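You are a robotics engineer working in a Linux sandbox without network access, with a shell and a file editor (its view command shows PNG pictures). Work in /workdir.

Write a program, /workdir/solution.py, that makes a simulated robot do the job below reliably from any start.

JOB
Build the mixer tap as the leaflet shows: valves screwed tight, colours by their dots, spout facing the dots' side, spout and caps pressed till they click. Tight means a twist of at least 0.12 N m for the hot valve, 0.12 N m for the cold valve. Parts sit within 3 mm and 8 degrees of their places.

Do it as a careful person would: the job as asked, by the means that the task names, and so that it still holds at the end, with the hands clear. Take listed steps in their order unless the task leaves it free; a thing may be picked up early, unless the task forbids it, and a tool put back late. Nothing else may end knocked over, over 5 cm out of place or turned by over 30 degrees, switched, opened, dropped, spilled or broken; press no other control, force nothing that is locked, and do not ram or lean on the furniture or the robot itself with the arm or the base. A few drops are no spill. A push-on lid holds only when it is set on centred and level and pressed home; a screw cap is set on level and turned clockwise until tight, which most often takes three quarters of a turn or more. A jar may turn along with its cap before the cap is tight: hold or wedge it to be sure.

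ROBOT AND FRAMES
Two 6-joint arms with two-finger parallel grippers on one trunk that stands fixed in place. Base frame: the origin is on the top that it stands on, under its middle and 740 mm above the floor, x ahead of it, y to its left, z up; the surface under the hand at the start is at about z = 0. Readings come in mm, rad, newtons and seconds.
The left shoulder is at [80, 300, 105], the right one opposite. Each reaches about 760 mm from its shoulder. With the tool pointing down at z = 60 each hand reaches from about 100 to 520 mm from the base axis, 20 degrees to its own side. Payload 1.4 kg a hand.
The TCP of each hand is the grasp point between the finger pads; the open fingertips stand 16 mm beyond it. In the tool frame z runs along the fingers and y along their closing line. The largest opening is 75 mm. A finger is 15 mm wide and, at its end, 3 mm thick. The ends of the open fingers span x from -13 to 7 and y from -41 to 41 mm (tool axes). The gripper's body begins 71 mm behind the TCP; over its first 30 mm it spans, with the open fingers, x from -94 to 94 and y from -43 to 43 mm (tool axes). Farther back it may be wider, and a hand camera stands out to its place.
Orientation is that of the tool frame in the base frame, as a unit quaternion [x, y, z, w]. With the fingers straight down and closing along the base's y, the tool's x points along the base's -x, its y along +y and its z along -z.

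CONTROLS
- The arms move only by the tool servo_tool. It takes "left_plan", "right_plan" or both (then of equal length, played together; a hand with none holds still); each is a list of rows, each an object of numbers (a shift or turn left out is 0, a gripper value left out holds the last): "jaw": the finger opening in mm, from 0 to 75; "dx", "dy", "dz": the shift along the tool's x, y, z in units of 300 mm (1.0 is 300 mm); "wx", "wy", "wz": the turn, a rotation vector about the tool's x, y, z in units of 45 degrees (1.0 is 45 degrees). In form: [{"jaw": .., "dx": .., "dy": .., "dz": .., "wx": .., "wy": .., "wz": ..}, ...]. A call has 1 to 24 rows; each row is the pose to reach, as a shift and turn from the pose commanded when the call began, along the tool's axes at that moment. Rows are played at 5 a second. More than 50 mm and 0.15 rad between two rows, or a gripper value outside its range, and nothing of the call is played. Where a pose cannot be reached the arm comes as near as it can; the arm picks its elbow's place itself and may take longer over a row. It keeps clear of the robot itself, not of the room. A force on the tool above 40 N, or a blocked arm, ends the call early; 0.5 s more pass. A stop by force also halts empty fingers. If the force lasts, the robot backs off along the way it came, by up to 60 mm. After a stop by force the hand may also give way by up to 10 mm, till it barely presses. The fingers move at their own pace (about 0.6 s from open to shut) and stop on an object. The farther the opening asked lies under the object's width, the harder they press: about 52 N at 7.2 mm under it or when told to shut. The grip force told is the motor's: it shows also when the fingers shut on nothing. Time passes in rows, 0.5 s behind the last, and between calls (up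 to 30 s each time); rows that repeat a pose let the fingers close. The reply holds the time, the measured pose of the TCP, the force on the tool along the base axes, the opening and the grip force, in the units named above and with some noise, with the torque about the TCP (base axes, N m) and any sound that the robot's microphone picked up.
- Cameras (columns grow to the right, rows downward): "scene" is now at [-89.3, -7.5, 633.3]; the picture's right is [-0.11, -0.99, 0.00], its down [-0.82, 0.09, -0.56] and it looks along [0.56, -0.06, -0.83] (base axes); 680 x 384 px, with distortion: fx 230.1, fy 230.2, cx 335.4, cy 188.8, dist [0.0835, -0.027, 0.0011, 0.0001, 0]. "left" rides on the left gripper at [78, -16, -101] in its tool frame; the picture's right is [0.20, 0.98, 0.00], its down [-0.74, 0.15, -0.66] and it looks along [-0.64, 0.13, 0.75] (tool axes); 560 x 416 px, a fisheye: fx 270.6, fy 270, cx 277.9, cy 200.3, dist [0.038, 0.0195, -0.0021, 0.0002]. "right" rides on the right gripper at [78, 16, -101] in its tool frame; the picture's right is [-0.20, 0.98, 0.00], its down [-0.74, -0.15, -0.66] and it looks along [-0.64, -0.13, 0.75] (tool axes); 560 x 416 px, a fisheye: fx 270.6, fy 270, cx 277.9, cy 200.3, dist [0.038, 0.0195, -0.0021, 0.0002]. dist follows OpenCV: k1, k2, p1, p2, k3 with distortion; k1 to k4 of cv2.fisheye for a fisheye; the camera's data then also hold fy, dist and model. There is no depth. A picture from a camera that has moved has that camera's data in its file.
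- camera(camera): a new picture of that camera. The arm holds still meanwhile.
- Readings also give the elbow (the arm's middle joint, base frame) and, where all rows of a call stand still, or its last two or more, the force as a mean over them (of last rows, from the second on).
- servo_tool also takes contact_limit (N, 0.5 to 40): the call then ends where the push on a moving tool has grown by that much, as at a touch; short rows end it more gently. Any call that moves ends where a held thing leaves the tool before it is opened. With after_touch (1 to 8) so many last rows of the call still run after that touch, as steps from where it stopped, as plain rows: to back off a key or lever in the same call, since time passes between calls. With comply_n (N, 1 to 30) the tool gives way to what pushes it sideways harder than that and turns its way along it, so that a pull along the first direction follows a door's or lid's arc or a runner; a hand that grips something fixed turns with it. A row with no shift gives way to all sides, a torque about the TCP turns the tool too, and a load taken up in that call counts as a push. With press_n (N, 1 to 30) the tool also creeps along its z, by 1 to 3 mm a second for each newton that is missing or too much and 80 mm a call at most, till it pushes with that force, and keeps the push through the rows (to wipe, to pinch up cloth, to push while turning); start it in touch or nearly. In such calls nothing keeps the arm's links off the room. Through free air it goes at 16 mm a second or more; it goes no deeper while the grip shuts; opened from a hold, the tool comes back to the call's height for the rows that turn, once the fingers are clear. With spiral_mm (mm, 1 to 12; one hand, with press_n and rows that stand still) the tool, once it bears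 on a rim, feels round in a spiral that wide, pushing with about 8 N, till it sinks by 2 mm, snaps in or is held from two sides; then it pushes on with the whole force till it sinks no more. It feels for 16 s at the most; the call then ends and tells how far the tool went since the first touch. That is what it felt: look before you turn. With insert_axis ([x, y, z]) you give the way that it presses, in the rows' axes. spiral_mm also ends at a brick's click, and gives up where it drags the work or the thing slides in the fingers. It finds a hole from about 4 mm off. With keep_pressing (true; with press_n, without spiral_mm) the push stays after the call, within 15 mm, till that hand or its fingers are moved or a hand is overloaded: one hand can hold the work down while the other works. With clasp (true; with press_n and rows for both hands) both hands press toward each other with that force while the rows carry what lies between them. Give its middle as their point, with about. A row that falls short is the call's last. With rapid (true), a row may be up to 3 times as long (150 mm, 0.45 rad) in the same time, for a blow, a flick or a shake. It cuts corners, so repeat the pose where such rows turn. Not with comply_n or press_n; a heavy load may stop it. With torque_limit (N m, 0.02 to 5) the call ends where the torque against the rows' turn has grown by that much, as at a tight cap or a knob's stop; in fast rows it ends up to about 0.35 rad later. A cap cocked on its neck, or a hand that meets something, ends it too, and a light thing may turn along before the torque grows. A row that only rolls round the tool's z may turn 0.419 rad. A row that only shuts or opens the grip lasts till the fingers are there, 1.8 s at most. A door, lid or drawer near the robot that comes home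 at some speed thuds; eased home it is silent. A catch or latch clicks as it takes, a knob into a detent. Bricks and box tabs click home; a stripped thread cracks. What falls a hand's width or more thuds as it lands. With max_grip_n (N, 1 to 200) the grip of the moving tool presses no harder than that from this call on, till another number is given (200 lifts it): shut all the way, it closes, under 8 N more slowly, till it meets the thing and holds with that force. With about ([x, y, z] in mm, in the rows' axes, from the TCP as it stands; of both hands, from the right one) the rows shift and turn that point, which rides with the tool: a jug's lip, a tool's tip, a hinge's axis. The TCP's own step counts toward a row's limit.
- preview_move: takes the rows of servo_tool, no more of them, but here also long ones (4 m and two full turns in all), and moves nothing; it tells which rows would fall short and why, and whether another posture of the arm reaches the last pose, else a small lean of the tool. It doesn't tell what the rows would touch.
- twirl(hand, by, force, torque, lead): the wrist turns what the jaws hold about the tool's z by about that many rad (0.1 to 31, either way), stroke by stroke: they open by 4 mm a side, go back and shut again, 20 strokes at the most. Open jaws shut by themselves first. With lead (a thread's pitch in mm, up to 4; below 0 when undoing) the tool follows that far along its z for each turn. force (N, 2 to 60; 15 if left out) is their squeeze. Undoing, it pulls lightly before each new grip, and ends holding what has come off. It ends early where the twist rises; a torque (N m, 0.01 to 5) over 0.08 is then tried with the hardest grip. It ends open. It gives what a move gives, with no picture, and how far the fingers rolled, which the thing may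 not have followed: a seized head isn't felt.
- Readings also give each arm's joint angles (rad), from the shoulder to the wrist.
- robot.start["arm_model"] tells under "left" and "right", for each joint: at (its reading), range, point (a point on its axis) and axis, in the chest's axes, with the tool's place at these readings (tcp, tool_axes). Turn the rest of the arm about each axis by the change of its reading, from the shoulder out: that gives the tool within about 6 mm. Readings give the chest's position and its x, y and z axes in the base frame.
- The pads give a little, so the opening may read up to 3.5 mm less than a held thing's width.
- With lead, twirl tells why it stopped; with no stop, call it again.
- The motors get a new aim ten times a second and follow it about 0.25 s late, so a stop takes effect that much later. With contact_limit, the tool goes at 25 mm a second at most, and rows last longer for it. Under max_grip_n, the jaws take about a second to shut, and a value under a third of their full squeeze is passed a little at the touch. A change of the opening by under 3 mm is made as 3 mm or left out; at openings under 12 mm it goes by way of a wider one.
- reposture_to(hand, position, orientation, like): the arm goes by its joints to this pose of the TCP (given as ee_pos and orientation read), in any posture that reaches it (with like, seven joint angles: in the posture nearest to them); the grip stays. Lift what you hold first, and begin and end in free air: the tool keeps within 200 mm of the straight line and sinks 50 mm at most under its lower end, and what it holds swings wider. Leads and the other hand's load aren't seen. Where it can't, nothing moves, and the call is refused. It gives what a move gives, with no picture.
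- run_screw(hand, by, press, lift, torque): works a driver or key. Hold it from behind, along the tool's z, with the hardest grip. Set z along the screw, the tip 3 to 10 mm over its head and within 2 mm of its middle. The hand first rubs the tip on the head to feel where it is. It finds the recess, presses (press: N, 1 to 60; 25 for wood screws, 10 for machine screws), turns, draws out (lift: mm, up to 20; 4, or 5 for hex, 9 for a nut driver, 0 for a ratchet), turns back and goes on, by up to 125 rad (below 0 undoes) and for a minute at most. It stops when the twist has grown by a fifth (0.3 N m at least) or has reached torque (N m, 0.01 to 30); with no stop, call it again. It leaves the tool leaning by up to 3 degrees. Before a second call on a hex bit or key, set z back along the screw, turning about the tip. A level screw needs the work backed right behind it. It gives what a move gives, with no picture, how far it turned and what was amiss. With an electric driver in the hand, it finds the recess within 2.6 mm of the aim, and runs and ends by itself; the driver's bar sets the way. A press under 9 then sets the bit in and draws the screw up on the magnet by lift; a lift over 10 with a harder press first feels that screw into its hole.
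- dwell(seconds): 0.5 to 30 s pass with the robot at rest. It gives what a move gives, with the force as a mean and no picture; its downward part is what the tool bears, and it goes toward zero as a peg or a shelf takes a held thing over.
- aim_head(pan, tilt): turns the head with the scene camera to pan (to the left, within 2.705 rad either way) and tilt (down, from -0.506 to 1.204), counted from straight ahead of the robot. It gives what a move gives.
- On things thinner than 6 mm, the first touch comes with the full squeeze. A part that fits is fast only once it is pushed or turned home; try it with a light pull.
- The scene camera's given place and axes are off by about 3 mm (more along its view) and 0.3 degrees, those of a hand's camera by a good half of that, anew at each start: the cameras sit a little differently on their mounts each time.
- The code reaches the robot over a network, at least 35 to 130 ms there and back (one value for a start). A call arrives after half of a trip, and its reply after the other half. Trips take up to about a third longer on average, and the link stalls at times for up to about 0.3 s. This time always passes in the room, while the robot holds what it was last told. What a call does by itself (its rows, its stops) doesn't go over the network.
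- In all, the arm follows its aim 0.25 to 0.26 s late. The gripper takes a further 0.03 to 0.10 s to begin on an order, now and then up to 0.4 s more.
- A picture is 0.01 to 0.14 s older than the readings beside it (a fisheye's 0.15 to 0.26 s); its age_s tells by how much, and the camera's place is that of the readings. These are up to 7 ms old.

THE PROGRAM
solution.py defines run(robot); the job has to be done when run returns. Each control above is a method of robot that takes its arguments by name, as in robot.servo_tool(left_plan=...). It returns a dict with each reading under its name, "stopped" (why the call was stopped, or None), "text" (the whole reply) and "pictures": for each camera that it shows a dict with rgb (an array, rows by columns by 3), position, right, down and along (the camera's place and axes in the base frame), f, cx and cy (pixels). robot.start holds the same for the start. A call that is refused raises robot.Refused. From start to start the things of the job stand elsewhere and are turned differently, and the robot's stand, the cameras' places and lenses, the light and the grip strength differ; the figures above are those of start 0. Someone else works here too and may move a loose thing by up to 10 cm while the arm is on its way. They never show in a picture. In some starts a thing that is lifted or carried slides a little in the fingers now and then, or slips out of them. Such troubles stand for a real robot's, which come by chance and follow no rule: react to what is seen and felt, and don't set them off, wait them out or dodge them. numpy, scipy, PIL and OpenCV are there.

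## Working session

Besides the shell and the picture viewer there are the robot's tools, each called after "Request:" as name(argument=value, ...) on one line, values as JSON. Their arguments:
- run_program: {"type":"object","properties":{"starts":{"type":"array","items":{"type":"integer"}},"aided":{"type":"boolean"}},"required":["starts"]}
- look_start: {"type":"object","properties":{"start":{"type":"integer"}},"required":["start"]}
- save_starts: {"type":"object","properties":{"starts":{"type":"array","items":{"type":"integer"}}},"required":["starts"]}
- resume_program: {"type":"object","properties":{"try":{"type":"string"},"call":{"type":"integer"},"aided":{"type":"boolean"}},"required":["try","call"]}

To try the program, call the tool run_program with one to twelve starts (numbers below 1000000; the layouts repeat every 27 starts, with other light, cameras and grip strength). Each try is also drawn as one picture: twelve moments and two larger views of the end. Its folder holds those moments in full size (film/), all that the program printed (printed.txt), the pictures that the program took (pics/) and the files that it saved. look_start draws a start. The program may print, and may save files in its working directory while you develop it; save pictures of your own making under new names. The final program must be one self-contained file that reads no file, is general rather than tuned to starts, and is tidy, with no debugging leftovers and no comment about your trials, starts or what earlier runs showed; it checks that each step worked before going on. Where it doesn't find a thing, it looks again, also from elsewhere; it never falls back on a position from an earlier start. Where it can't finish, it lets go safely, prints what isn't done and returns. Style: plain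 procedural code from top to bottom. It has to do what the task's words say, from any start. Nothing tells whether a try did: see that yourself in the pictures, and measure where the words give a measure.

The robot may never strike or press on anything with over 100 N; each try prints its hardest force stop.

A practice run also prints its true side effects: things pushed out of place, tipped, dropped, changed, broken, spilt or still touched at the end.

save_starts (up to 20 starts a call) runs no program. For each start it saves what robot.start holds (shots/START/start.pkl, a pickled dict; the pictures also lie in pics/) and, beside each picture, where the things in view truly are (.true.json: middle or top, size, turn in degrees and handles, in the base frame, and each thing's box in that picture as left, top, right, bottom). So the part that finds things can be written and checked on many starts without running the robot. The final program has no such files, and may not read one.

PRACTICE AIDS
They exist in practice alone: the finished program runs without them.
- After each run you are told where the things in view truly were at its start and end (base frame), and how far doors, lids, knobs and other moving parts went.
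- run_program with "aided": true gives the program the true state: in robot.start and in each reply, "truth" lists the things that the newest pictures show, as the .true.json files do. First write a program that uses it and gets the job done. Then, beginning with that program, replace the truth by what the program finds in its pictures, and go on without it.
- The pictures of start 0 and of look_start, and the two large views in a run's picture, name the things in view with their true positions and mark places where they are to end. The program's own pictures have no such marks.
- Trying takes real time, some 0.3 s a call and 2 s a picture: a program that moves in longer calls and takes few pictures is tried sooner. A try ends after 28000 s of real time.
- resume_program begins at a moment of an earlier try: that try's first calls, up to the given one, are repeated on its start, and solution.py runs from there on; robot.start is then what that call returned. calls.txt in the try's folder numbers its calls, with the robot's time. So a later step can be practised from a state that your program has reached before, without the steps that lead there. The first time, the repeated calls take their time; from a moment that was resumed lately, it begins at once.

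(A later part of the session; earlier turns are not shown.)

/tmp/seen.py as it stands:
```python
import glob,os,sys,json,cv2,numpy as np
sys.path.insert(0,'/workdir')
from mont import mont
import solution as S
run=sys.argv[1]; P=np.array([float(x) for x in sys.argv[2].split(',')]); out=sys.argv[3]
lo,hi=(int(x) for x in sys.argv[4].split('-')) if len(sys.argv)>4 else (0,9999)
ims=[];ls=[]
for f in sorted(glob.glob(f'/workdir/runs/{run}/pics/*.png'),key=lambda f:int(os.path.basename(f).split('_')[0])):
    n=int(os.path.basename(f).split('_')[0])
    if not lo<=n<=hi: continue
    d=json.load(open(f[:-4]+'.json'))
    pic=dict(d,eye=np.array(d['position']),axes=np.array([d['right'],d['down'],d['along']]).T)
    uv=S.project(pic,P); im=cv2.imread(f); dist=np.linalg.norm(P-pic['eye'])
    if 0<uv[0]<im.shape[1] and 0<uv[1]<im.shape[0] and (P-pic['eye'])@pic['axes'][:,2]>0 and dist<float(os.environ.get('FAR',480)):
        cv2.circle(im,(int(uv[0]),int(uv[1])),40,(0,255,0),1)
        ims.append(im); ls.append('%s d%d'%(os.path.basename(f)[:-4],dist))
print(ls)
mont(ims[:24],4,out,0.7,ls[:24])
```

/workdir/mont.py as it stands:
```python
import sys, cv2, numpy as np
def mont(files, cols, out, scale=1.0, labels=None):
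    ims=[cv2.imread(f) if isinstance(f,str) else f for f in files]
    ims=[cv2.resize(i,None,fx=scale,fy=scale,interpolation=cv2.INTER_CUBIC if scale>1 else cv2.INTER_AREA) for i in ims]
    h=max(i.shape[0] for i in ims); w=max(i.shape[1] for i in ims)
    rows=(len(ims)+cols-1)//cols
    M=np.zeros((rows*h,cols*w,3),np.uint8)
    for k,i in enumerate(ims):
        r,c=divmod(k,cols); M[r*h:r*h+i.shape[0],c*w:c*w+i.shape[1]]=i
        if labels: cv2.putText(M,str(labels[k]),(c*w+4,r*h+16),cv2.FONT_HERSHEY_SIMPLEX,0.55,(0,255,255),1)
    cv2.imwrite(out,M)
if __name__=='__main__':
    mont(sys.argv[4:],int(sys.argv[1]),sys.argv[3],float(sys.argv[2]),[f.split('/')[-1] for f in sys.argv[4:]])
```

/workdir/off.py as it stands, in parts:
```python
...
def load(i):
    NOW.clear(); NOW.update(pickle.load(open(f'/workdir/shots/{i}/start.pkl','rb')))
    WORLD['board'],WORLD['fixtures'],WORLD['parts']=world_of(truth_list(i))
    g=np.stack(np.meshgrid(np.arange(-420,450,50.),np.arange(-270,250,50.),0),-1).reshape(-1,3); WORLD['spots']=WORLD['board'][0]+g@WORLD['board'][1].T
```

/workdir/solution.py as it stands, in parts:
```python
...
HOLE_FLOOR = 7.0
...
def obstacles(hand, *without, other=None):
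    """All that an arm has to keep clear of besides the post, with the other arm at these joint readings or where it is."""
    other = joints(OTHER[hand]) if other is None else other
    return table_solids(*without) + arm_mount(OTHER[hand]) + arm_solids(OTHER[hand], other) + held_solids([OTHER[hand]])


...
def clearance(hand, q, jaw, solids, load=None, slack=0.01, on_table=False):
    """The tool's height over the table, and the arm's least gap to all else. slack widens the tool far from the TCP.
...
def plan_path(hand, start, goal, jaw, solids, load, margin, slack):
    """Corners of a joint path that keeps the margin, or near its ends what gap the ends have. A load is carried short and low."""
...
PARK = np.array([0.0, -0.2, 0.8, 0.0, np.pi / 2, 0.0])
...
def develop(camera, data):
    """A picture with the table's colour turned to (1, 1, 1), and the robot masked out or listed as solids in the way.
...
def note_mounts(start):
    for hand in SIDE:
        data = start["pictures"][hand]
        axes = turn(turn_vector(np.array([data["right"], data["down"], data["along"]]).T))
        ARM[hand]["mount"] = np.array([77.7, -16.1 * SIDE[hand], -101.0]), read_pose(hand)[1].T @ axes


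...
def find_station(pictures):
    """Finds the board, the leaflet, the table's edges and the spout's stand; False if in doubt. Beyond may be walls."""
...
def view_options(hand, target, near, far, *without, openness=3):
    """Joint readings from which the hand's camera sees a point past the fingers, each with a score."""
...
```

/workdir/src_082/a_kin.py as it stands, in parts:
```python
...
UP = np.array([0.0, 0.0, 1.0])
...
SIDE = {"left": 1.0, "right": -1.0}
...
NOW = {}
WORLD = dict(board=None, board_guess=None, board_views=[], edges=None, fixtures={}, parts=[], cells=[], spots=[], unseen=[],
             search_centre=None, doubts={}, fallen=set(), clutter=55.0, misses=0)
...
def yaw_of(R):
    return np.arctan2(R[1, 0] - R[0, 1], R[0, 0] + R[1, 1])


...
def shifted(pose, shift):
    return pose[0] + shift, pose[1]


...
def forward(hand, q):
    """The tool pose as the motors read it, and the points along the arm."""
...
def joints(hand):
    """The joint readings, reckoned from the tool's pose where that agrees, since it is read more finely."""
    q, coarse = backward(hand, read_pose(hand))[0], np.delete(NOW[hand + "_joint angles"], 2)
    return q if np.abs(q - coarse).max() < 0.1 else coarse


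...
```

View /tmp/s226.png

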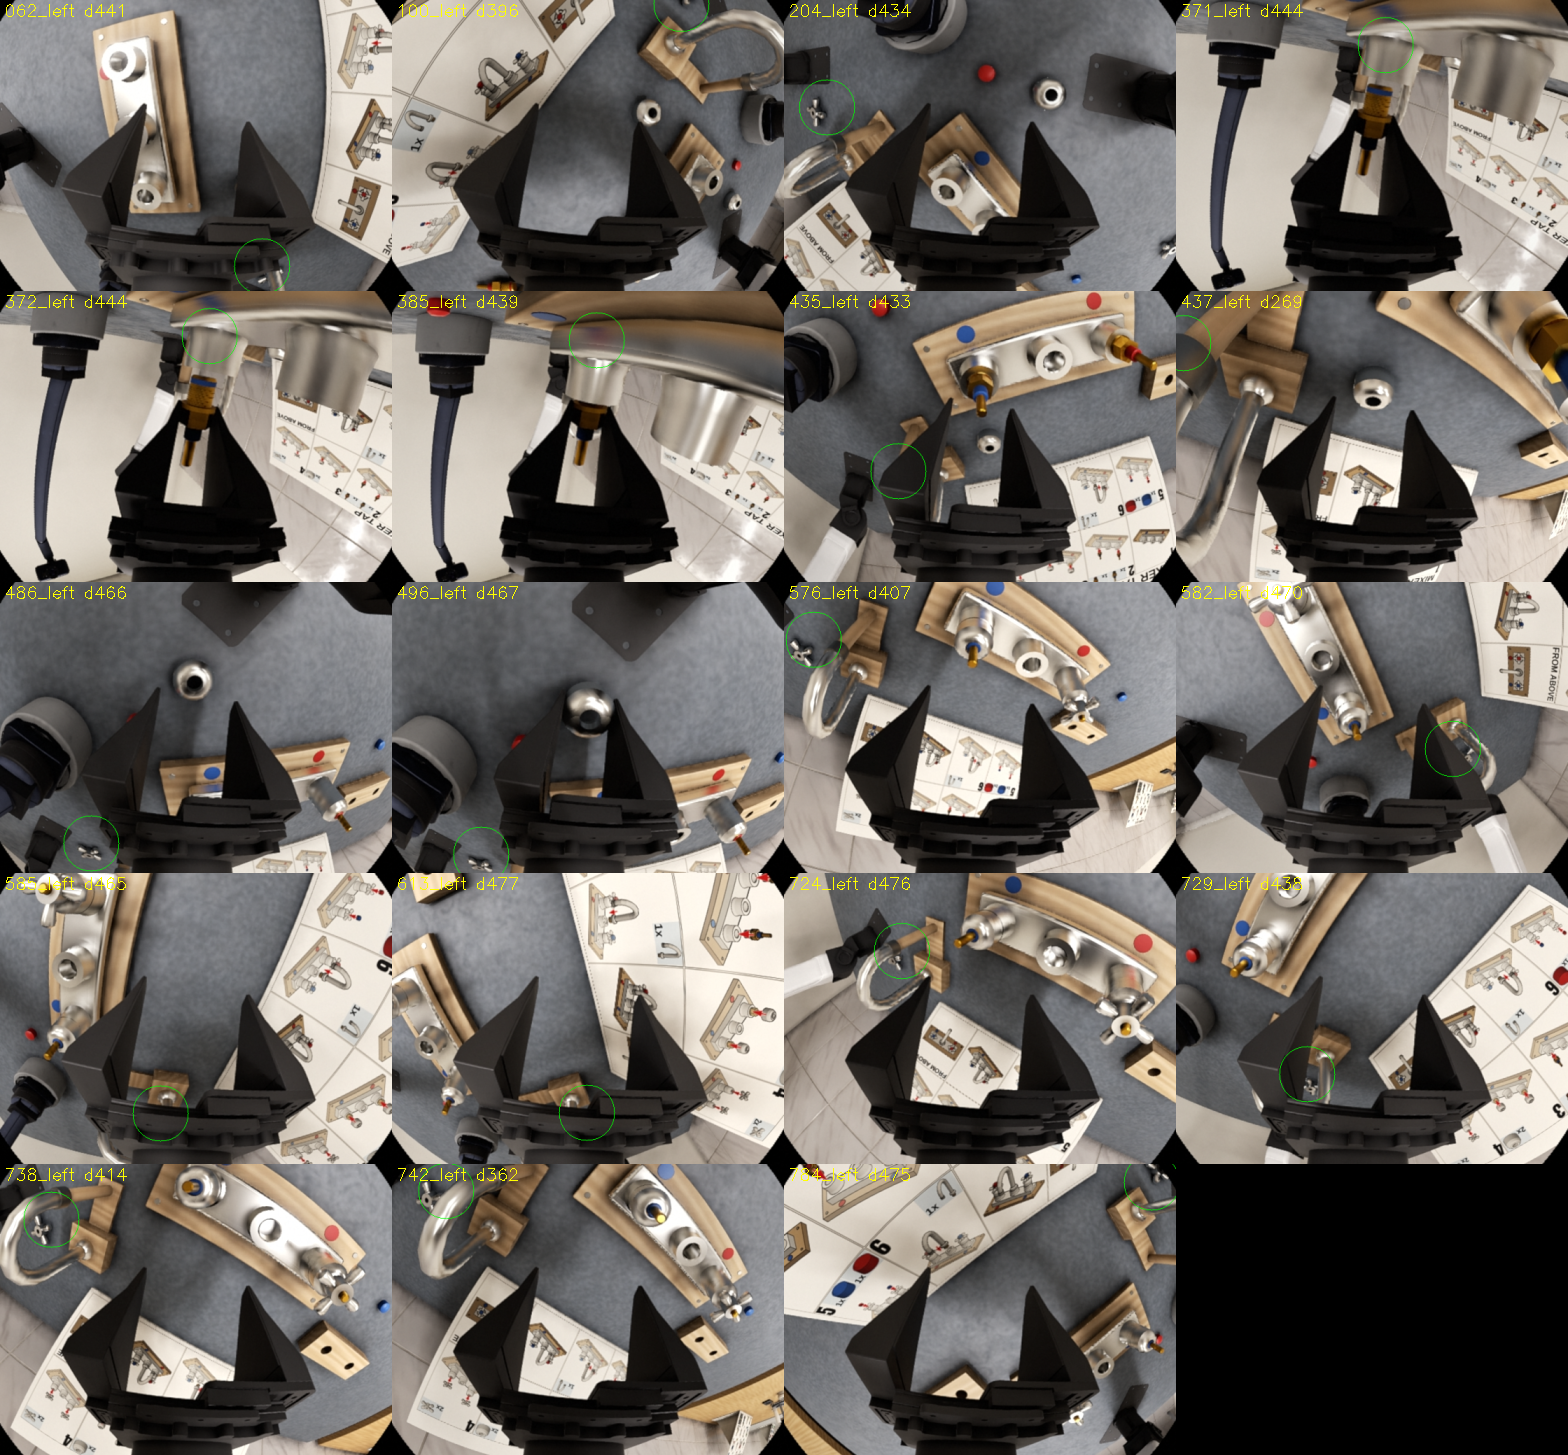

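```bash
cd /workdir && ls runs/084_start230/pics/*.png | xargs -n1 basename | sed 's/.png//' | sort -n | tr '\n' ' '; awk 'NR%40==0' runs/084_start230/calls.txt | tr '\n' ';'; cat src/z_run.py | head -5; cat src/d_move.py; sed -n 130,302p src/b_space.py
```

```text
000_left 000_right 000_scene 008_scene 010_scene 012_scene 016_left 022_left 025_left 029_left 032_left 036_left 042_left 046_left 053_right 057_right 060_right 064_right 068_right 070_right 074_right 076_right 083_left 085_left 089_left 092_left 098_right 104_left 107_left 113_right 119_left 123_left 126_left 128_left 135_right 141_left 146_right 152_left 158_right 160_right 166_left 168_left 170_left 175_left 181_right 186_left 189_left 192_left 195_left 206_left 210_left 212_left 223_left 227_left 228_left 241_left 246_left 289_left 291_left 300_left 304_left 306_left 318_left 322_left 323_left 338_left 344_left 388_left 390_left 400_left 403_left 404_left 432_left 435_left 437_left 449_left 452_left 453_left 481_left 484_left 489_left 499_left 510_left 521_left 532_left 539_right 542_right 544_right 546_right 551_left 565_left 569_left 570_left 574_right 595_left 596_right 601_left 603_left 605_left 607_left 609_left 611_left 613_left 615_left 617_left 621_left 624_left 626_left 628_left 631_left 634_left 637_left 640_left 643_left 647_left 649_left 651_left 653_left 655_left 657_left 662_right 667_left 669_left 671_left 677_right 682_left 684_left 689_right 694_left 697_left 699_left 704_left 707_left 712_right 717_left 720_left 724_left 730_right 735_left 740_right 745_left 749_left 755_left 760_right 763_right 766_right 769_right 773_right 778_right 786_left 791_right 793_right 796_right 798_right 801_right 804_right 809_right 812_right 815_right 818_right 823_left 825_left 828_left 831_left 834_left 836_left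 839_left 842_left 844_left 847_left 849_left 852_left 854_left 857_left 860_left 862_left 866_left 868_left 870_left 873_left 876_left 878_left 884_right 889_left 892_left 897_right 899_right 904_left 907_left 910_left 913_left 915_left 919_left 925_right 930_left 933_left 938_right 944_left 947_left 950_left 955_right 958_right 964_left 968_left 973_left 978_right 984_left 990_right 994_right 998_right 1001_right 1006_right 1008_right 1011_right 1014_right 1017_right 1019_right 1023_right 1027_right 1030_right 1034_right 1037_right 1041_right 1045_right 1049_right 1054_left 1056_left 1060_left 1063_left 1066_left 1069_left 1072_left 1075_left 1079_left 1081_left 1083_left 1086_left 1089_left 1091_left 1094_left 1096_left 1100_left 1102_left 1104_left 1107_left 1110_left 1112_left 1117_right 1122_left 1124_left 1126_left 1129_left 1135_right 1138_right 1143_left 1146_left 1148_left 1151_left 1153_left 1155_left 1157_left 1162_right 1167_left 1170_left 1175_right 1179_right 1185_left 1190_right 1195_left 1197_left 1200_left 1202_left 1206_left 1210_left 1215_right 1218_right 1221_right 1225_right 1230_right 1235_right 1238_right 1242_right 1245_right 1249_right 1253_right 1256_right 1259_right 1262_right 1265_right 1269_right 1271_right 1275_right 1279_right 1284_right 40 117.4 s servo_tool;80 255.6 s camera;120 402.1 s camera;160 535.7 s servo_tool;200 596.7 s servo_tool;240 699.2 s servo_tool;280 772.0 s servo_tool;320 856.1 s servo_tool;360 935.4 s servo_tool;400 981.9 s camera;440 1059.0 s servo_tool;480 1199.1 s camera;520 1291.7 s camera;560 1350.0 s servo_tool;600 1464.9 s servo_tool;640 1588.9 s camera;680 1731.2 s servo_tool;720 1878.1 s servo_tool;760 2022.4 s servo_tool;800 2133.4 s servo_tool;840 2246.6 s camera;880 2382.6 s servo_tool;920 2533.4 s servo_tool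;960 2676.8 s camera;1000 2818.9 s servo_tool;1040 2934.0 s servo_tool;1080 3056.9 s servo_tool;1120 3184.8 s servo_tool;1160 3324.8 s servo_tool;1200 3469.6 s servo_tool;def carry_out(kind, side):
    """Does one step of the leaflet, and begins it anew if a fit or a plan breaks down in its arithmetic."""
    for _ in range(3):
        try:
            return mount(kind, side)
# ------------------------------------------------------------------ moving

PARK = np.array([0.0, -0.2, 0.8, 0.0, np.pi / 2, 0.0])


def call(name, **arguments):
    try:
        reply = getattr(NOW["robot"], name)(**arguments)
    except NOW["robot"].Refused as refusal:
        reply = dict(stopped="refused", text=str(refusal))
    NOW.update(reply)
    NOW["clicked"] = NOW.get("clicked") or "snap" in reply["text"] or "click" in reply["text"]
    return reply


def send(hand, readings, jaw=None, fresh=False, **options):
    """Plays poses given as the motors would read them. True if no row was stopped or fell short.

    In free air a fresh start from the measured pose takes out the droop; in touch the command is followed on.
    The fingers move only once they are clear of where they began."""
    arm, start = ARM[hand], read_pose(hand)
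    if fresh or arm["aim"] is None:
        arm["aim"] = start
    for first in range(0, len(readings), 24):
        rows = []
        for k, pose in enumerate(readings[first:first + 24], first):
            shift, R = chain(inverse(arm["aim"]), pose)
            values = np.r_[shift / 300, turn_vector(R) / (np.pi / 4)]
            rows.append(dict(zip(("dx", "dy", "dz", "wx", "wy", "wz"), values.tolist())))
            if jaw is not None and (length(pose[0] - start[0]) > 70 or k > len(readings) - 4):
                rows[-1]["jaw"] = float(np.clip(jaw, 0, 75))
        reply = call("servo_tool", **{hand + "_plan": rows}, **options)
        if reply["stopped"] or "out of reach" in reply["text"] or "leant on" in reply["text"]:
            arm["aim"] = None
            return False
        arm["aim"] = pose
    return True


def as_read(hand, pose):
    return forward(hand, joints_for(hand, pose)[0])[0]


def between(a, b, step, hold):
    """Poses on the straight way from a to b, with b repeated."""
    vector = turn_vector(a[1].T @ b[1])
    count = int(max(length(b[0] - a[0]) / step, length(vector) / 0.1)) + 1
    shares = np.r_[np.arange(1, count + 1) / count, np.ones(hold)]
    return [(a[0] + t * (b[0] - a[0]), a[1] @ turn(t * vector)) for t in shares]


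def slide(hand, pose, step=12.0, fresh=False):
    """Takes the real tool to a pose in a straight line."""
    start = read_pose(hand) if fresh or ARM[hand]["aim"] is None else ARM[hand]["aim"]
    return send(hand, between(start, as_read(hand, pose), step, 2), fresh=fresh)


def nudge(hand, shift, step=4.0):
    """Shifts the commanded pose, whatever the tool bears on."""
    start = ARM[hand]["aim"] or read_pose(hand)
    return send(hand, between(start, shifted(start, shift), step, 1))


def bear_down(hand, force, shift):
    """Keeps up a downward push while the tool slowly makes this shift."""
    start = ARM[hand]["aim"] or read_pose(hand)
    rows = [shifted(start, share * shift) for share in np.arange(1, 9) / 8]
    return send(hand, rows, press_n=force, insert_axis=(read_pose(hand)[1].T @ -UP).tolist())


def settle(hand, pose, within=0.5):
    """Moves to a near pose in free air, and again while the soft joints leave the tool off it."""
    for _ in range(3):
        if not slide(hand, pose, fresh=True):
            return False
        if length(tool_pose(hand)[0] - pose[0]) < within:
            break
    return True


def follow(hand, corners, jaw=None):
    readings = []
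    for a, b in zip(corners, corners[1:]):
        for count in range(1, 400):
            P, R = forward(hand, a + np.linspace(0, 1, count + 1)[:, None] * (b - a))[0]
            if length(np.diff(P, axis=0)).max() < 32 and length(turn_vector(R[:-1].transpose(0, 2, 1) @ R[1:])).max() < 0.11:
                break
        readings += list(zip(P[1:], R[1:])) + [(P[-1], R[-1])]
    return send(hand, readings + readings[-1:], jaw, fresh=True)


def back_out(hand, load):
    """Shifts a hand that is in a tight place in the direction that gives it the most room."""
    tool, solids = tool_pose(hand), obstacles(hand)
    now = clearance(hand, joints(hand), opening(hand), solids, load, 0.02)[0]
    shifts = np.linspace(6, 48, 8)[:, None, None] * unit(RANDOM.normal(0.5 * UP, 1, (300, 3)))
    q, room = joints_for(hand, (tool[0] + shifts.reshape(-1, 3), np.tile(tool[1], (shifts.size // 3, 1, 1))))
    gaps = clearance(hand, q, opening(hand), solids, load, 0.02).reshape(8, -1, 2)
    good = (gaps > np.minimum(now - 1.5, 3)).all((0, 2)) & (room.reshape(8, -1) > 0.01).all(0) & (gaps[-1, :, 1] > now[1] + 3)
    if now.min() < 15 and good.any():
        slide(hand, shifted(tool, shifts[-1, np.where(good, gaps[-1].min(1), -99).argmax()]), step=8, fresh=True)


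def travel(hand, goal, jaw=None):
    """Takes the arm to these joint readings by a way that is clear of everything. False if it didn't get there."""
    arm = ARM[hand]
    held = arm["held"]
    load = held and load_balls(held["kind"], held["in_hand"])
    margin, slack = (20, 0.02) if arm["calibrated"] else (35, 0.08)
    for share in (1.8, 1, 0.9, 0.5):
        path = plan_path(hand, joints(hand), goal, max(jaw or 0, opening(hand)), obstacles(hand), load, margin * share, slack)
        if not path and share == 1:
            back_out(hand, load)
        if path and follow(hand, path, jaw):
            return True
        if path and "out of reach" not in NOW["text"]:
            return False
        if path:
            gaps = [length((joint_line(a, b) - joints(hand)) * LEVERS).min() for a, b in zip(path, path[1:])]
            follow(hand, [joints(hand), path[np.argmin(gaps)]])
    arm["barred"].append(goal)
    return False


def reach(hand, pose, jaw=None):
    q, room = joints_for(hand, pose)
    if room <= 0:
        ARM[hand]["barred"].append(q)
    return room > 0 and travel(hand, q, jaw)


def set_jaw(hand, jaw, force=200):
    call("servo_tool", **{hand + "_plan": [{"jaw": float(np.clip(jaw, 0, 75))}] * 3}, max_grip_n=force)
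    return opening(hand)


def is_parked(hand):
    return length((joints(hand) - PARK) * LEVERS) < 40


def park(hand):
    return is_parked(hand) or travel(hand, PARK)


def raise_arm(hand):
    """Stands the arm upright over its foot. It keeps within the room it takes up at the start, so this needs no map."""
    start = joints(hand)
    lifted = np.r_[start[0], PARK[1:3], start[3:]]
    follow(hand, [start, lifted, np.r_[start[0], PARK[1:]], PARK])


            + [solid(a, [0, 0, 40], radius=40) for a in A[[4, 5, 10, 13]]])


def held_pose(hand):
    return chain(tool_pose(hand), ARM[hand]["held"]["in_hand"])


def held_solids(hands=SIDE):
    return [s for hand in hands if ARM[hand]["held"] for s in moved(SOLIDS[ARM[hand]["held"]["kind"]], held_pose(hand))]


def table_solids(*without):
    """The fixtures and every part that is not in a hand, less the parts and fixtures' poses named."""
    things = [(name.split()[0], pose, pose) for name, pose in WORLD["fixtures"].items()]
    things += [(part["kind"], part["pose"], part) for part in WORLD["parts"] if part["pose"]]
    return [s for kind, pose, thing in things if not any(thing is w for w in without) for s in moved(SOLIDS[kind], pose)]


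def obstacles(hand, *without, other=None):
    """All that an arm has to keep clear of besides the post, with the other arm at these joint readings or where it is."""
    other = joints(OTHER[hand]) if other is None else other
    return table_solids(*without) + arm_mount(OTHER[hand]) + arm_solids(OTHER[hand], other) + held_solids([OTHER[hand]])


def load_balls(kind, in_hand):
    balls = BALLS[kind].copy()
    balls[:, :3] = in_hand[0] + balls[:, :3] @ in_hand[1].T
    return balls


def least_gap(P, radii, solids):
    """For each row of balls, the least gap to the solids near it."""
    gap, low, high = np.full(len(P), 999.0), P.min(1) - 90, P.max(1) + 90
    for shape in solids:
        extent = np.abs(shape[2]) @ (shape[1] + shape[3] * FLAT)
        near = np.nonzero(((low < shape[0] + extent) & (high > shape[0] - extent)).all(1))[0]
        if len(near):
            gap[near] = np.minimum(gap[near], (solid_distance(shape, P[near]) - radii).min(1))
    return gap


def body_gap(hand, tool, radii, arm):
    """The least gap between the balls of a tool and of its arm, the arm's mount and the post."""
    few = np.r_[0, 2 * len(FINGER) - 1, 2 * len(FINGER):2 * len(FINGER) + 16:3, 2 * len(FINGER) + 16:len(radii)]
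    return np.min([least_gap(tool, radii, POST + HEAD + arm_mount(hand)), least_gap(arm, ARM_RADII + 20, POST + HEAD),
                   (length(tool[:, few, None] - arm[:, None, :8]) - radii[few, None] - ARM_RADII[:8]).min((1, 2))], 0)


def clearance(hand, q, jaw, solids, load=None, slack=0.01, on_table=False):
    """The tool's height over the table, and the arm's least gap to all else. slack widens the tool far from the TCP.

    The robot guards its body by the motors' readings, and can't steer the wrist across the arm's upright axis."""
    q, bare = np.atleast_2d(q), tool_balls(hand, jaw)
    balls = bare if load is None else np.vstack([bare, load])
    (p, R), arm = arm_balls(hand, q)
    tool, radii = p[:, None] + balls[:, :3] @ R.transpose(0, 2, 1), balls[:, 3] + slack * length(balls[:, :3])
    height = (tool[..., 2] - radii + 4 * on_table * (np.arange(len(balls)) < 2 * len(FINGER))).min(1)
    gap = body_gap(hand, tool, radii, arm)
    near = gap < 70
    if near.any():
        (p, R), links = arm_balls(hand, q[near], np.zeros(15))
        gap[near] = np.minimum(gap[near], body_gap(hand, p[:, None] + bare[:, :3] @ R.transpose(0, 2, 1), bare[:, 3], links) - 7)
    out = ((forward(hand, q)[1][3] - arm_foot(hand)) * rot(2, -SIDE[hand] * q[:, 0])[..., 0]).sum(1)
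    gaps = [gap, out - 30, (arm[..., 2] - ARM_RADII).min(1), least_gap(tool, radii, solids), least_gap(arm, ARM_RADII, solids)]
    return np.c_[height, np.min(gaps, 0)]


# ------------------------------------------------------------------ paths through free air

LEVERS = np.array([600, 550, 450, 260, 200, 130.0])
RANDOM = np.random.default_rng(1)


def joint_line(a, b):
    count = int(np.ceil(np.abs((b - a) * LEVERS).sum() / 20)) + 1
    return a + np.linspace(0, 1, count + 1)[:, None] * (b - a)


def way_cost(hand, corners):
    """The length of the tool's way, which counts for more high up and at the table's edge."""
    Q = np.vstack([joint_line(a, b) for a, b in zip(corners, corners[1:])])
    P = true_pose(hand, Q)[0]
    steps = length(np.diff(P, axis=0)) + 0.25 * length(np.diff(Q, axis=0) * LEVERS)
    return steps @ (1 + P[1:, 2] / 120 + 3 * ~on_table(P[1:], 80)) + 25 * len(corners)


def search_path(start, goal, free):
    """Joins two postures by two random trees through postures that are free. None if they don't meet."""
    def grow(tree, toward, limit):
        i = np.argmin(length((np.array(tree[0]) - toward) * LEVERS))
        Q = joint_line(tree[0][i], toward)
        good = free(Q[:limit])
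        count = len(good) if good.all() else np.argmin(good) - 1
        if count < 2:
            return False, None
        tree[0].append(Q[count - 1])
        tree[1].append(i)
        return count == len(Q), Q[count - 1]

    low = np.maximum(JOINT_LOW + 0.1, np.minimum(start, goal) - 0.9)
    high = np.minimum(JOINT_HIGH - 0.1, np.maximum(start, goal) + 0.9)
    low[2] = max(low[2], FORE_BEND + 0.2)
    trees = [([start], [-1]), ([goal], [-1])]
    for step in range(700):
        tree, other = trees[step % 2], trees[1 - step % 2]
        nearby = tree[0][RANDOM.integers(len(tree[0]))] + RANDOM.normal(0, 0.2, 6)
        new = grow(tree, RANDOM.uniform(low, high) if step % 3 else np.clip(nearby, low, high), 25)[1]
        if new is not None and grow(other, new, None)[0]:
            break
    else:
        return None
    halves = []
    for nodes, parents in trees:
        i, half = len(nodes) - 1, []
        while i >= 0:
            half.append(nodes[i])
            i = parents[i]
        halves.append(half)
    return halves[0][::-1] + halves[1][1:]


def cut_corners(path, joined):
    for _ in range(30):
        if len(path) > 2:
            i, j = np.sort(RANDOM.choice(len(path) - 1, 2, replace=False))
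            a, b = (path[k] + RANDOM.random() * (path[k + 1] - path[k]) for k in (i, j))
            if joined(a, b):
                path = path[:i + 1] + [a, b] + path[j + 1:]
    corners, i = path[:1], 0
    while i < len(path) - 1:
        i = next((j for j in range(len(path) - 1, i + 1, -1) if joined(path[i], path[j])), i + 1)
        corners.append(path[i])
    return corners


def draw_tight(hand, path, joined):
    """Moves and adds corners wherever that makes a path shorter and lower."""
    cost = way_cost(hand, path)
    for _ in range(400):
        i = RANDOM.integers(1, len(path))
        j = i + (i < len(path) - 1 and RANDOM.random() < 0.8)
        halfway = (path[i - 1] + path[j]) / 2
        corner = halfway + (path[i] - halfway) * (j - i) * RANDOM.uniform(0.6, 1.1) + RANDOM.normal(0, RANDOM.uniform(5, 50) / LEVERS)
        new_path = path[:i] + [corner] + path[j:]
        new_cost = way_cost(hand, new_path)
        if new_cost < cost - 2 and joint_room(hand, corner) > 0.08 and joined(path[i - 1], corner) and joined(corner, path[j]):
            path, cost = new_path, new_cost
    return path


def plan_path(hand, start, goal, jaw, solids, load, margin, slack):
    """Corners of a joint path that keeps the margin, or near its ends what gap the ends have. A load is carried short and low."""
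    ends = np.array([start, goal])
    end_gaps = clearance(hand, ends, jaw, solids, load, slack)

    def free(Q):
        near_ends = (end_gaps - 1.5 + length((Q[:, None] - ends) * LEVERS)[..., None] * [0.3, 0.12]).min(1)
        return (clearance(hand, Q, jaw, solids, load, slack) >= np.minimum([margin + WORLD["clutter"], margin], near_ends)).all(1)

    def joined(a, b):
        Q = joint_line(a, b)
        return free(Q[2::5]).all() and free(Q).all() if len(Q) > 12 else free(Q).all()

    paths = [[start, goal]] if joined(start, goal) else []
    for _ in range(0 if paths else 1 if load is None else 4):
        path = search_path(start, goal, free)
        if not path:
            break
        paths.append(cut_corners(path, joined))
    path = min(paths, key=lambda path: way_cost(hand, path), default=None)
    return path if load is None or not path else draw_tight(hand, path, joined)
```

```bash
cd /workdir && python3 -c "
from mont import mont
n='484_left 489_left 499_left 510_left 521_left 532_left 539_right 542_right 544_right 546_right 551_left 565_left 569_left 570_left 574_right 595_left 596_right 601_left 603_left 605_left'.split()
mont(['runs/084_start230/pics/%s.png'%x for x in n],5,'/tmp/s230.png',0.68,n)
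"; python3 /tmp/seen.py 084_start230 585,241,36 /tmp/s230b.png 530-1300
```

```text
['569_left d343', '570_left d343', '574_right d379', '595_left d325', '596_right d379', '601_left d339', '603_left d394', '605_left d246', '607_left d263', '609_left d251', '611_left d263', '613_left d251', '615_left d214', '617_left d223', '626_left d239', '628_left d212', '631_left d329', '634_left d255', '637_left d162', '643_left d249', '647_left d378', '651_left d207', '653_left d424', '655_left d217', '657_left d366', '689_right d474', '828_left d247', '831_left d216', '834_left d233', '836_left d230', '839_left d206', '844_left d247', '847_left d210', '849_left d226', '852_left d370', '854_left d276', '857_left d270', '868_left d401', '870_left d209', '876_left d219', '884_right d423', '892_left d476', '897_right d416', '899_right d467', '907_left d479', '910_left d465', '1060_left d244', '1063_left d224', '1066_left d296', '1072_left d217', '1081_left d218', '1083_left d193', '1089_left d329', '1091_left d234', '1094_left d135', '1104_left d172', '1110_left d201', '1122_left d247', '1124_left d471', '1146_left d426', '1153_left d366', '1155_left d464', '1157_left d435']
```

View /tmp/s230.png

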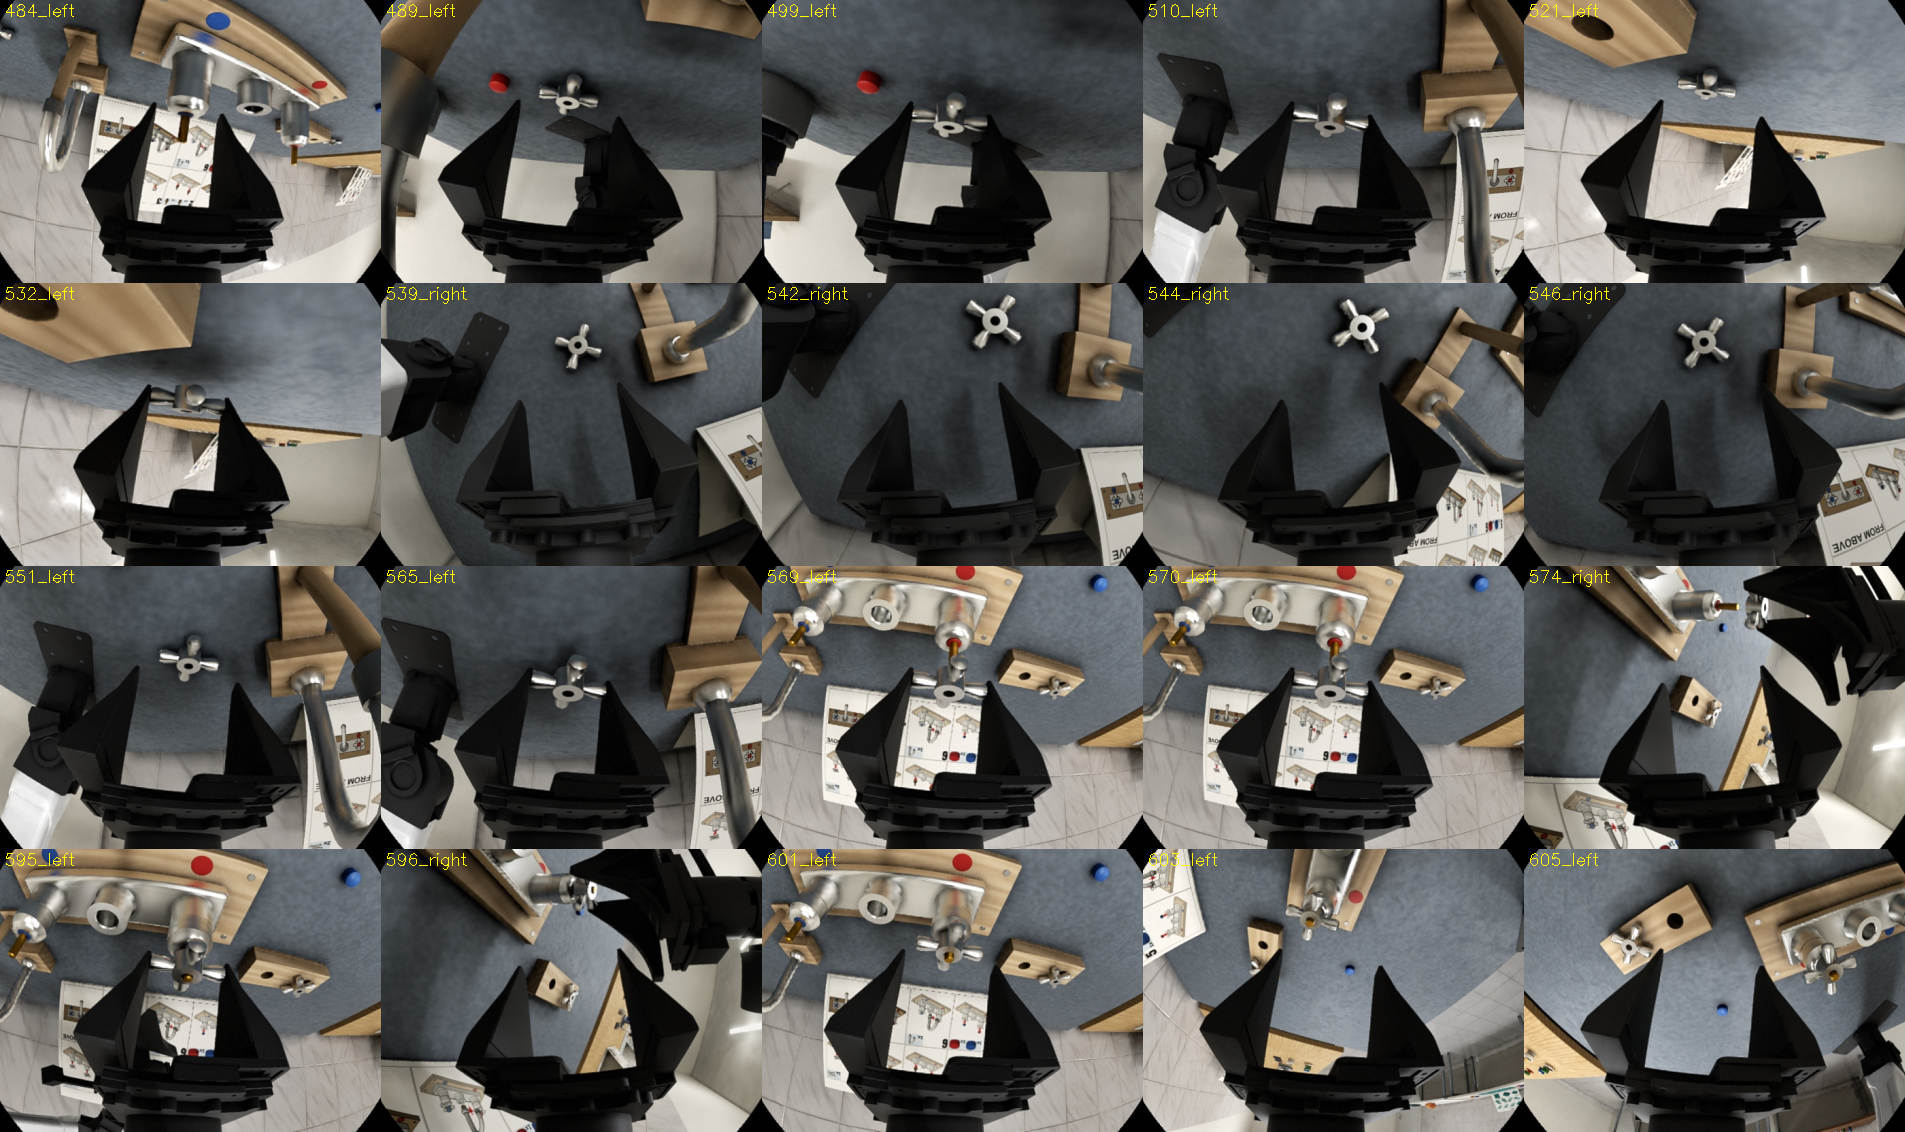

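Request:
save_starts(starts=[226,230])

```text
shots/226: start.pkl, pics/000_scene.true.json, pics/000_right.true.json, pics/000_left.true.json
shots/230: start.pkl, pics/000_scene.true.json, pics/000_right.true.json, pics/000_left.true.json
```

```bash
cd /workdir && cp -r src src_084 && cat > /tmp/r226.py <<'E'
import sys,pickle,json,cv2,numpy as np
sys.path.insert(0,'/workdir')
import solution as S
from solution import *
np.set_printoptions(precision=2,suppress=True,linewidth=170)
st=pickle.load(open('/workdir/shots/226/start.pkl','rb'))
NOW.update(st); note_mounts(st)
print([k for k in NOW])
def setq(hand,q):
    p=forward(hand,q)[0]
    from scipy.spatial.transform import Rotation as Ro
    NOW[hand+'_joint angles']=list(q[:2])+[0]+list(q[2:]); NOW[hand+'_ee_pos']=p[0]; NOW[hand+'_orientation']=Ro.from_matrix(p[1]).as_quat()
for h in SIDE: setq(h,PARK); print(joints(h))
pics=[]
for n in('008','010','012'):
    d=json.load(open(f'/workdir/runs/084_start226/pics/{n}_scene.json')); d['rgb']=cv2.imread(f'/workdir/runs/084_start226/pics/{n}_scene.png')[...,::-1]
    pics.append(develop('scene',d))
print(find_station(pics),WORLD['edges'],{k:(v[0],np.degrees(yaw_of(v[1]))) for k,v in WORLD['fixtures'].items()})
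WORLD["parts"].append(dict(kind="spout", side=None, pose=shifted(WORLD["fixtures"]["stand"], HOLE_FLOOR * UP),seated=False, in_stand=True, range=0))
t=WORLD['board'][0]+70*UP
for h in SIDE:
    print(h,'park gap',clearance(h,PARK,75,obstacles(h),slack=.08))
    for a,b in((280,380),(250,620)):
        q,s=view_options(h,t,a,b); print(h,a,b,len(q))
        for k in np.argsort(-s)[:3]:
            print('  ',q[k],s[k],[plan_path(h,PARK,q[k],75,obstacles(h),None,35*sh,.08) is not None for sh in(1.8,1,.5)])
E
python3 /tmp/r226.py; sed -n 1,70p runs/084_start226/calls.txt | tr '\n' ';'; sed -n 1,22p src/a_kin.py; sed -n 150,175p src/a_kin.py
```

```text
['stopped', 'text', 't', 'left_ee_pos', 'left_orientation', 'left_ft_force', 'left_moment', 'left_grip_width', 'left_finger_force', 'left_joint angles', 'left_elbow', 'right_ee_pos', 'right_orientation', 'right_ft_force', 'right_moment', 'right_grip_width', 'right_finger_force', 'right_joint angles', 'right_elbow', 'chest position', 'chest axes', 'head pan, tilt', 'pictures', 'arm_model']
[-0.   -0.2   0.8  -0.    1.57 -0.  ]
[ 0.   -0.2   0.8  -0.    1.57  0.  ]
True [array([-681., -369.]), array([153., 471.])] {'board': (array([257., 111.,   0.]), np.float64(-136.0)), 'leaflet': (array([ 510., -112.,    0.]), np.float64(-136.99999999999997)), 'wall': (array([ 584.18, -227.81,    0.  ]), np.float64(-136.0)), 'wall 2': (array([779.24, 615.32,   0.  ]), np.float64(-45.999999999999986)), 'wall 3': (array([114.57, -26.54,   0.  ]), np.float64(134.0)), 'stand': (array([444., 188.,   0.]), np.float64(133.00000000000006))}
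left park gap [[608.4   68.09]]
left 280 380 221
   [ 0.13 -0.72  2.08  1.41  1.2   1.57] 0.04186309158239654 [True, True, True]
   [ 1.22 -0.36  1.79  1.44  1.93 -1.57] 0.03390385892921133 [True, True, True]
   [ 1.19 -0.34  1.74  1.44  1.94 -1.77] -0.0036833279814296738 [True, True, True]
left 250 620 137
   [ 0.17 -0.2   1.82  1.42  1.12  1.63] 0.09456585506393678 [True, True, True]
   [-0.16 -0.33  2.07  1.37  0.94  0.84] 0.08989041873789594 [True, True, True]
   [ 0.31 -0.33  1.91  1.39  1.16  0.99] 0.06999633559004748 [True, True, True]
right park gap [[ 608.4  -325.18]]
right 280 380 0
right 250 620 0
1 5.6 s servo_tool;2 7.6 s servo_tool;3 12.9 s servo_tool;4 14.1 s servo_tool;5 15.7 s aim_head;6 15.8 s camera;7 17.3 s aim_head;8 17.4 s camera;9 18.9 s aim_head;10 19.0 s camera;11 24.9 s servo_tool;12 27.1 s servo_tool;13 27.2 s camera;14 33.3 s servo_tool;15 38.1 s servo_tool;16 38.1 s camera;17 44.1 s servo_tool;18 44.9 s servo_tool;19 45.0 s camera;20 51.2 s servo_tool;21 53.4 s servo_tool;22 53.5 s camera;23 59.0 s servo_tool;24 59.1 s camera;25 65.0 s servo_tool;26 66.0 s servo_tool;27 66.0 s camera;28 69.8 s servo_tool;29 69.9 s camera;30 75.8 s servo_tool;31 77.0 s servo_tool;32 77.1 s camera;33 82.6 s servo_tool;34 85.4 s servo_tool;35 96.4 s servo_tool;36 98.6 s servo_tool;37 98.7 s camera;38 103.1 s servo_tool;39 103.2 s camera;40 109.3 s servo_tool;41 109.4 s camera;42 116.2 s servo_tool;43 118.2 s servo_tool;44 118.2 s camera;45 124.5 s servo_tool;46 126.7 s servo_tool;47 126.7 s camera;48 132.9 s servo_tool;49 136.7 s servo_tool;50 136.8 s camera;51 142.9 s servo_tool;52 143.0 s camera;53 150.4 s servo_tool;54 154.4 s servo_tool;55 154.5 s camera;56 159.3 s servo_tool;57 159.3 s camera;58 162.7 s servo_tool;59 162.8 s camera;60 169.8 s servo_tool;61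 174.4 s servo_tool;62 174.4 s camera;63 181.0 s servo_tool;64 184.8 s servo_tool;65 184.8 s camera;66 192.7 s servo_tool;67 196.3 s servo_tool;68 196.3 s camera;69 199.3 s servo_tool;70 199.4 s camera;"""Builds the mixer tap: valves, covers, cross handles, caps, spout. Lengths in mm, angles in rad."""
import cv2
import numpy as np
from scipy.optimize import least_squares
from scipy.spatial.transform import Rotation

UP = np.array([0.0, 0.0, 1.0])
FLAT = np.array([1.0, 1.0, 0.0])
SIDE = {"left": 1.0, "right": -1.0}
OTHER = {"left": "right", "right": "left"}

# Per hand: calibration, commanded pose, camera mount, the part it holds and postures it could not get to.
ARM = {hand: dict(fix=np.zeros(15), calibrated=False, aim=None, mount=None, held=None, barred=[]) for hand in SIDE}
# The robot, its newest readings, and what is known of the table.
NOW = {}
WORLD = dict(board=None, board_guess=None, board_views=[], edges=None, fixtures={}, parts=[], cells=[], spots=[], unseen=[],
             search_centre=None, doubts={}, fallen=set(), clutter=55.0, misses=0)


# ------------------------------------------------------------------ geometry

def unit(v):
    return np.minimum(room, (q[..., 2] - FORE_BEND) / 2 - 0.04)


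def true_camera(hand, q, fix=None):
    fix = ARM[hand]["fix"] if fix is None else fix
    return chain(chain(true_pose(hand, q, fix), ARM[hand]["mount"]), (fix[9:12], turn(fix[12:15])))


def read_pose(hand):
    return np.array(NOW[hand + "_ee_pos"], float), Rotation.from_quat(NOW[hand + "_orientation"]).as_matrix()


def joints(hand):
    """The joint readings, reckoned from the tool's pose where that agrees, since it is read more finely."""
    q, coarse = backward(hand, read_pose(hand))[0], np.delete(NOW[hand + "_joint angles"], 2)
    return q if np.abs(q - coarse).max() < 0.1 else coarse


def tool_pose(hand):
    return true_pose(hand, joints(hand))


def opening(hand):
    return NOW[hand + "_grip_width"]
```

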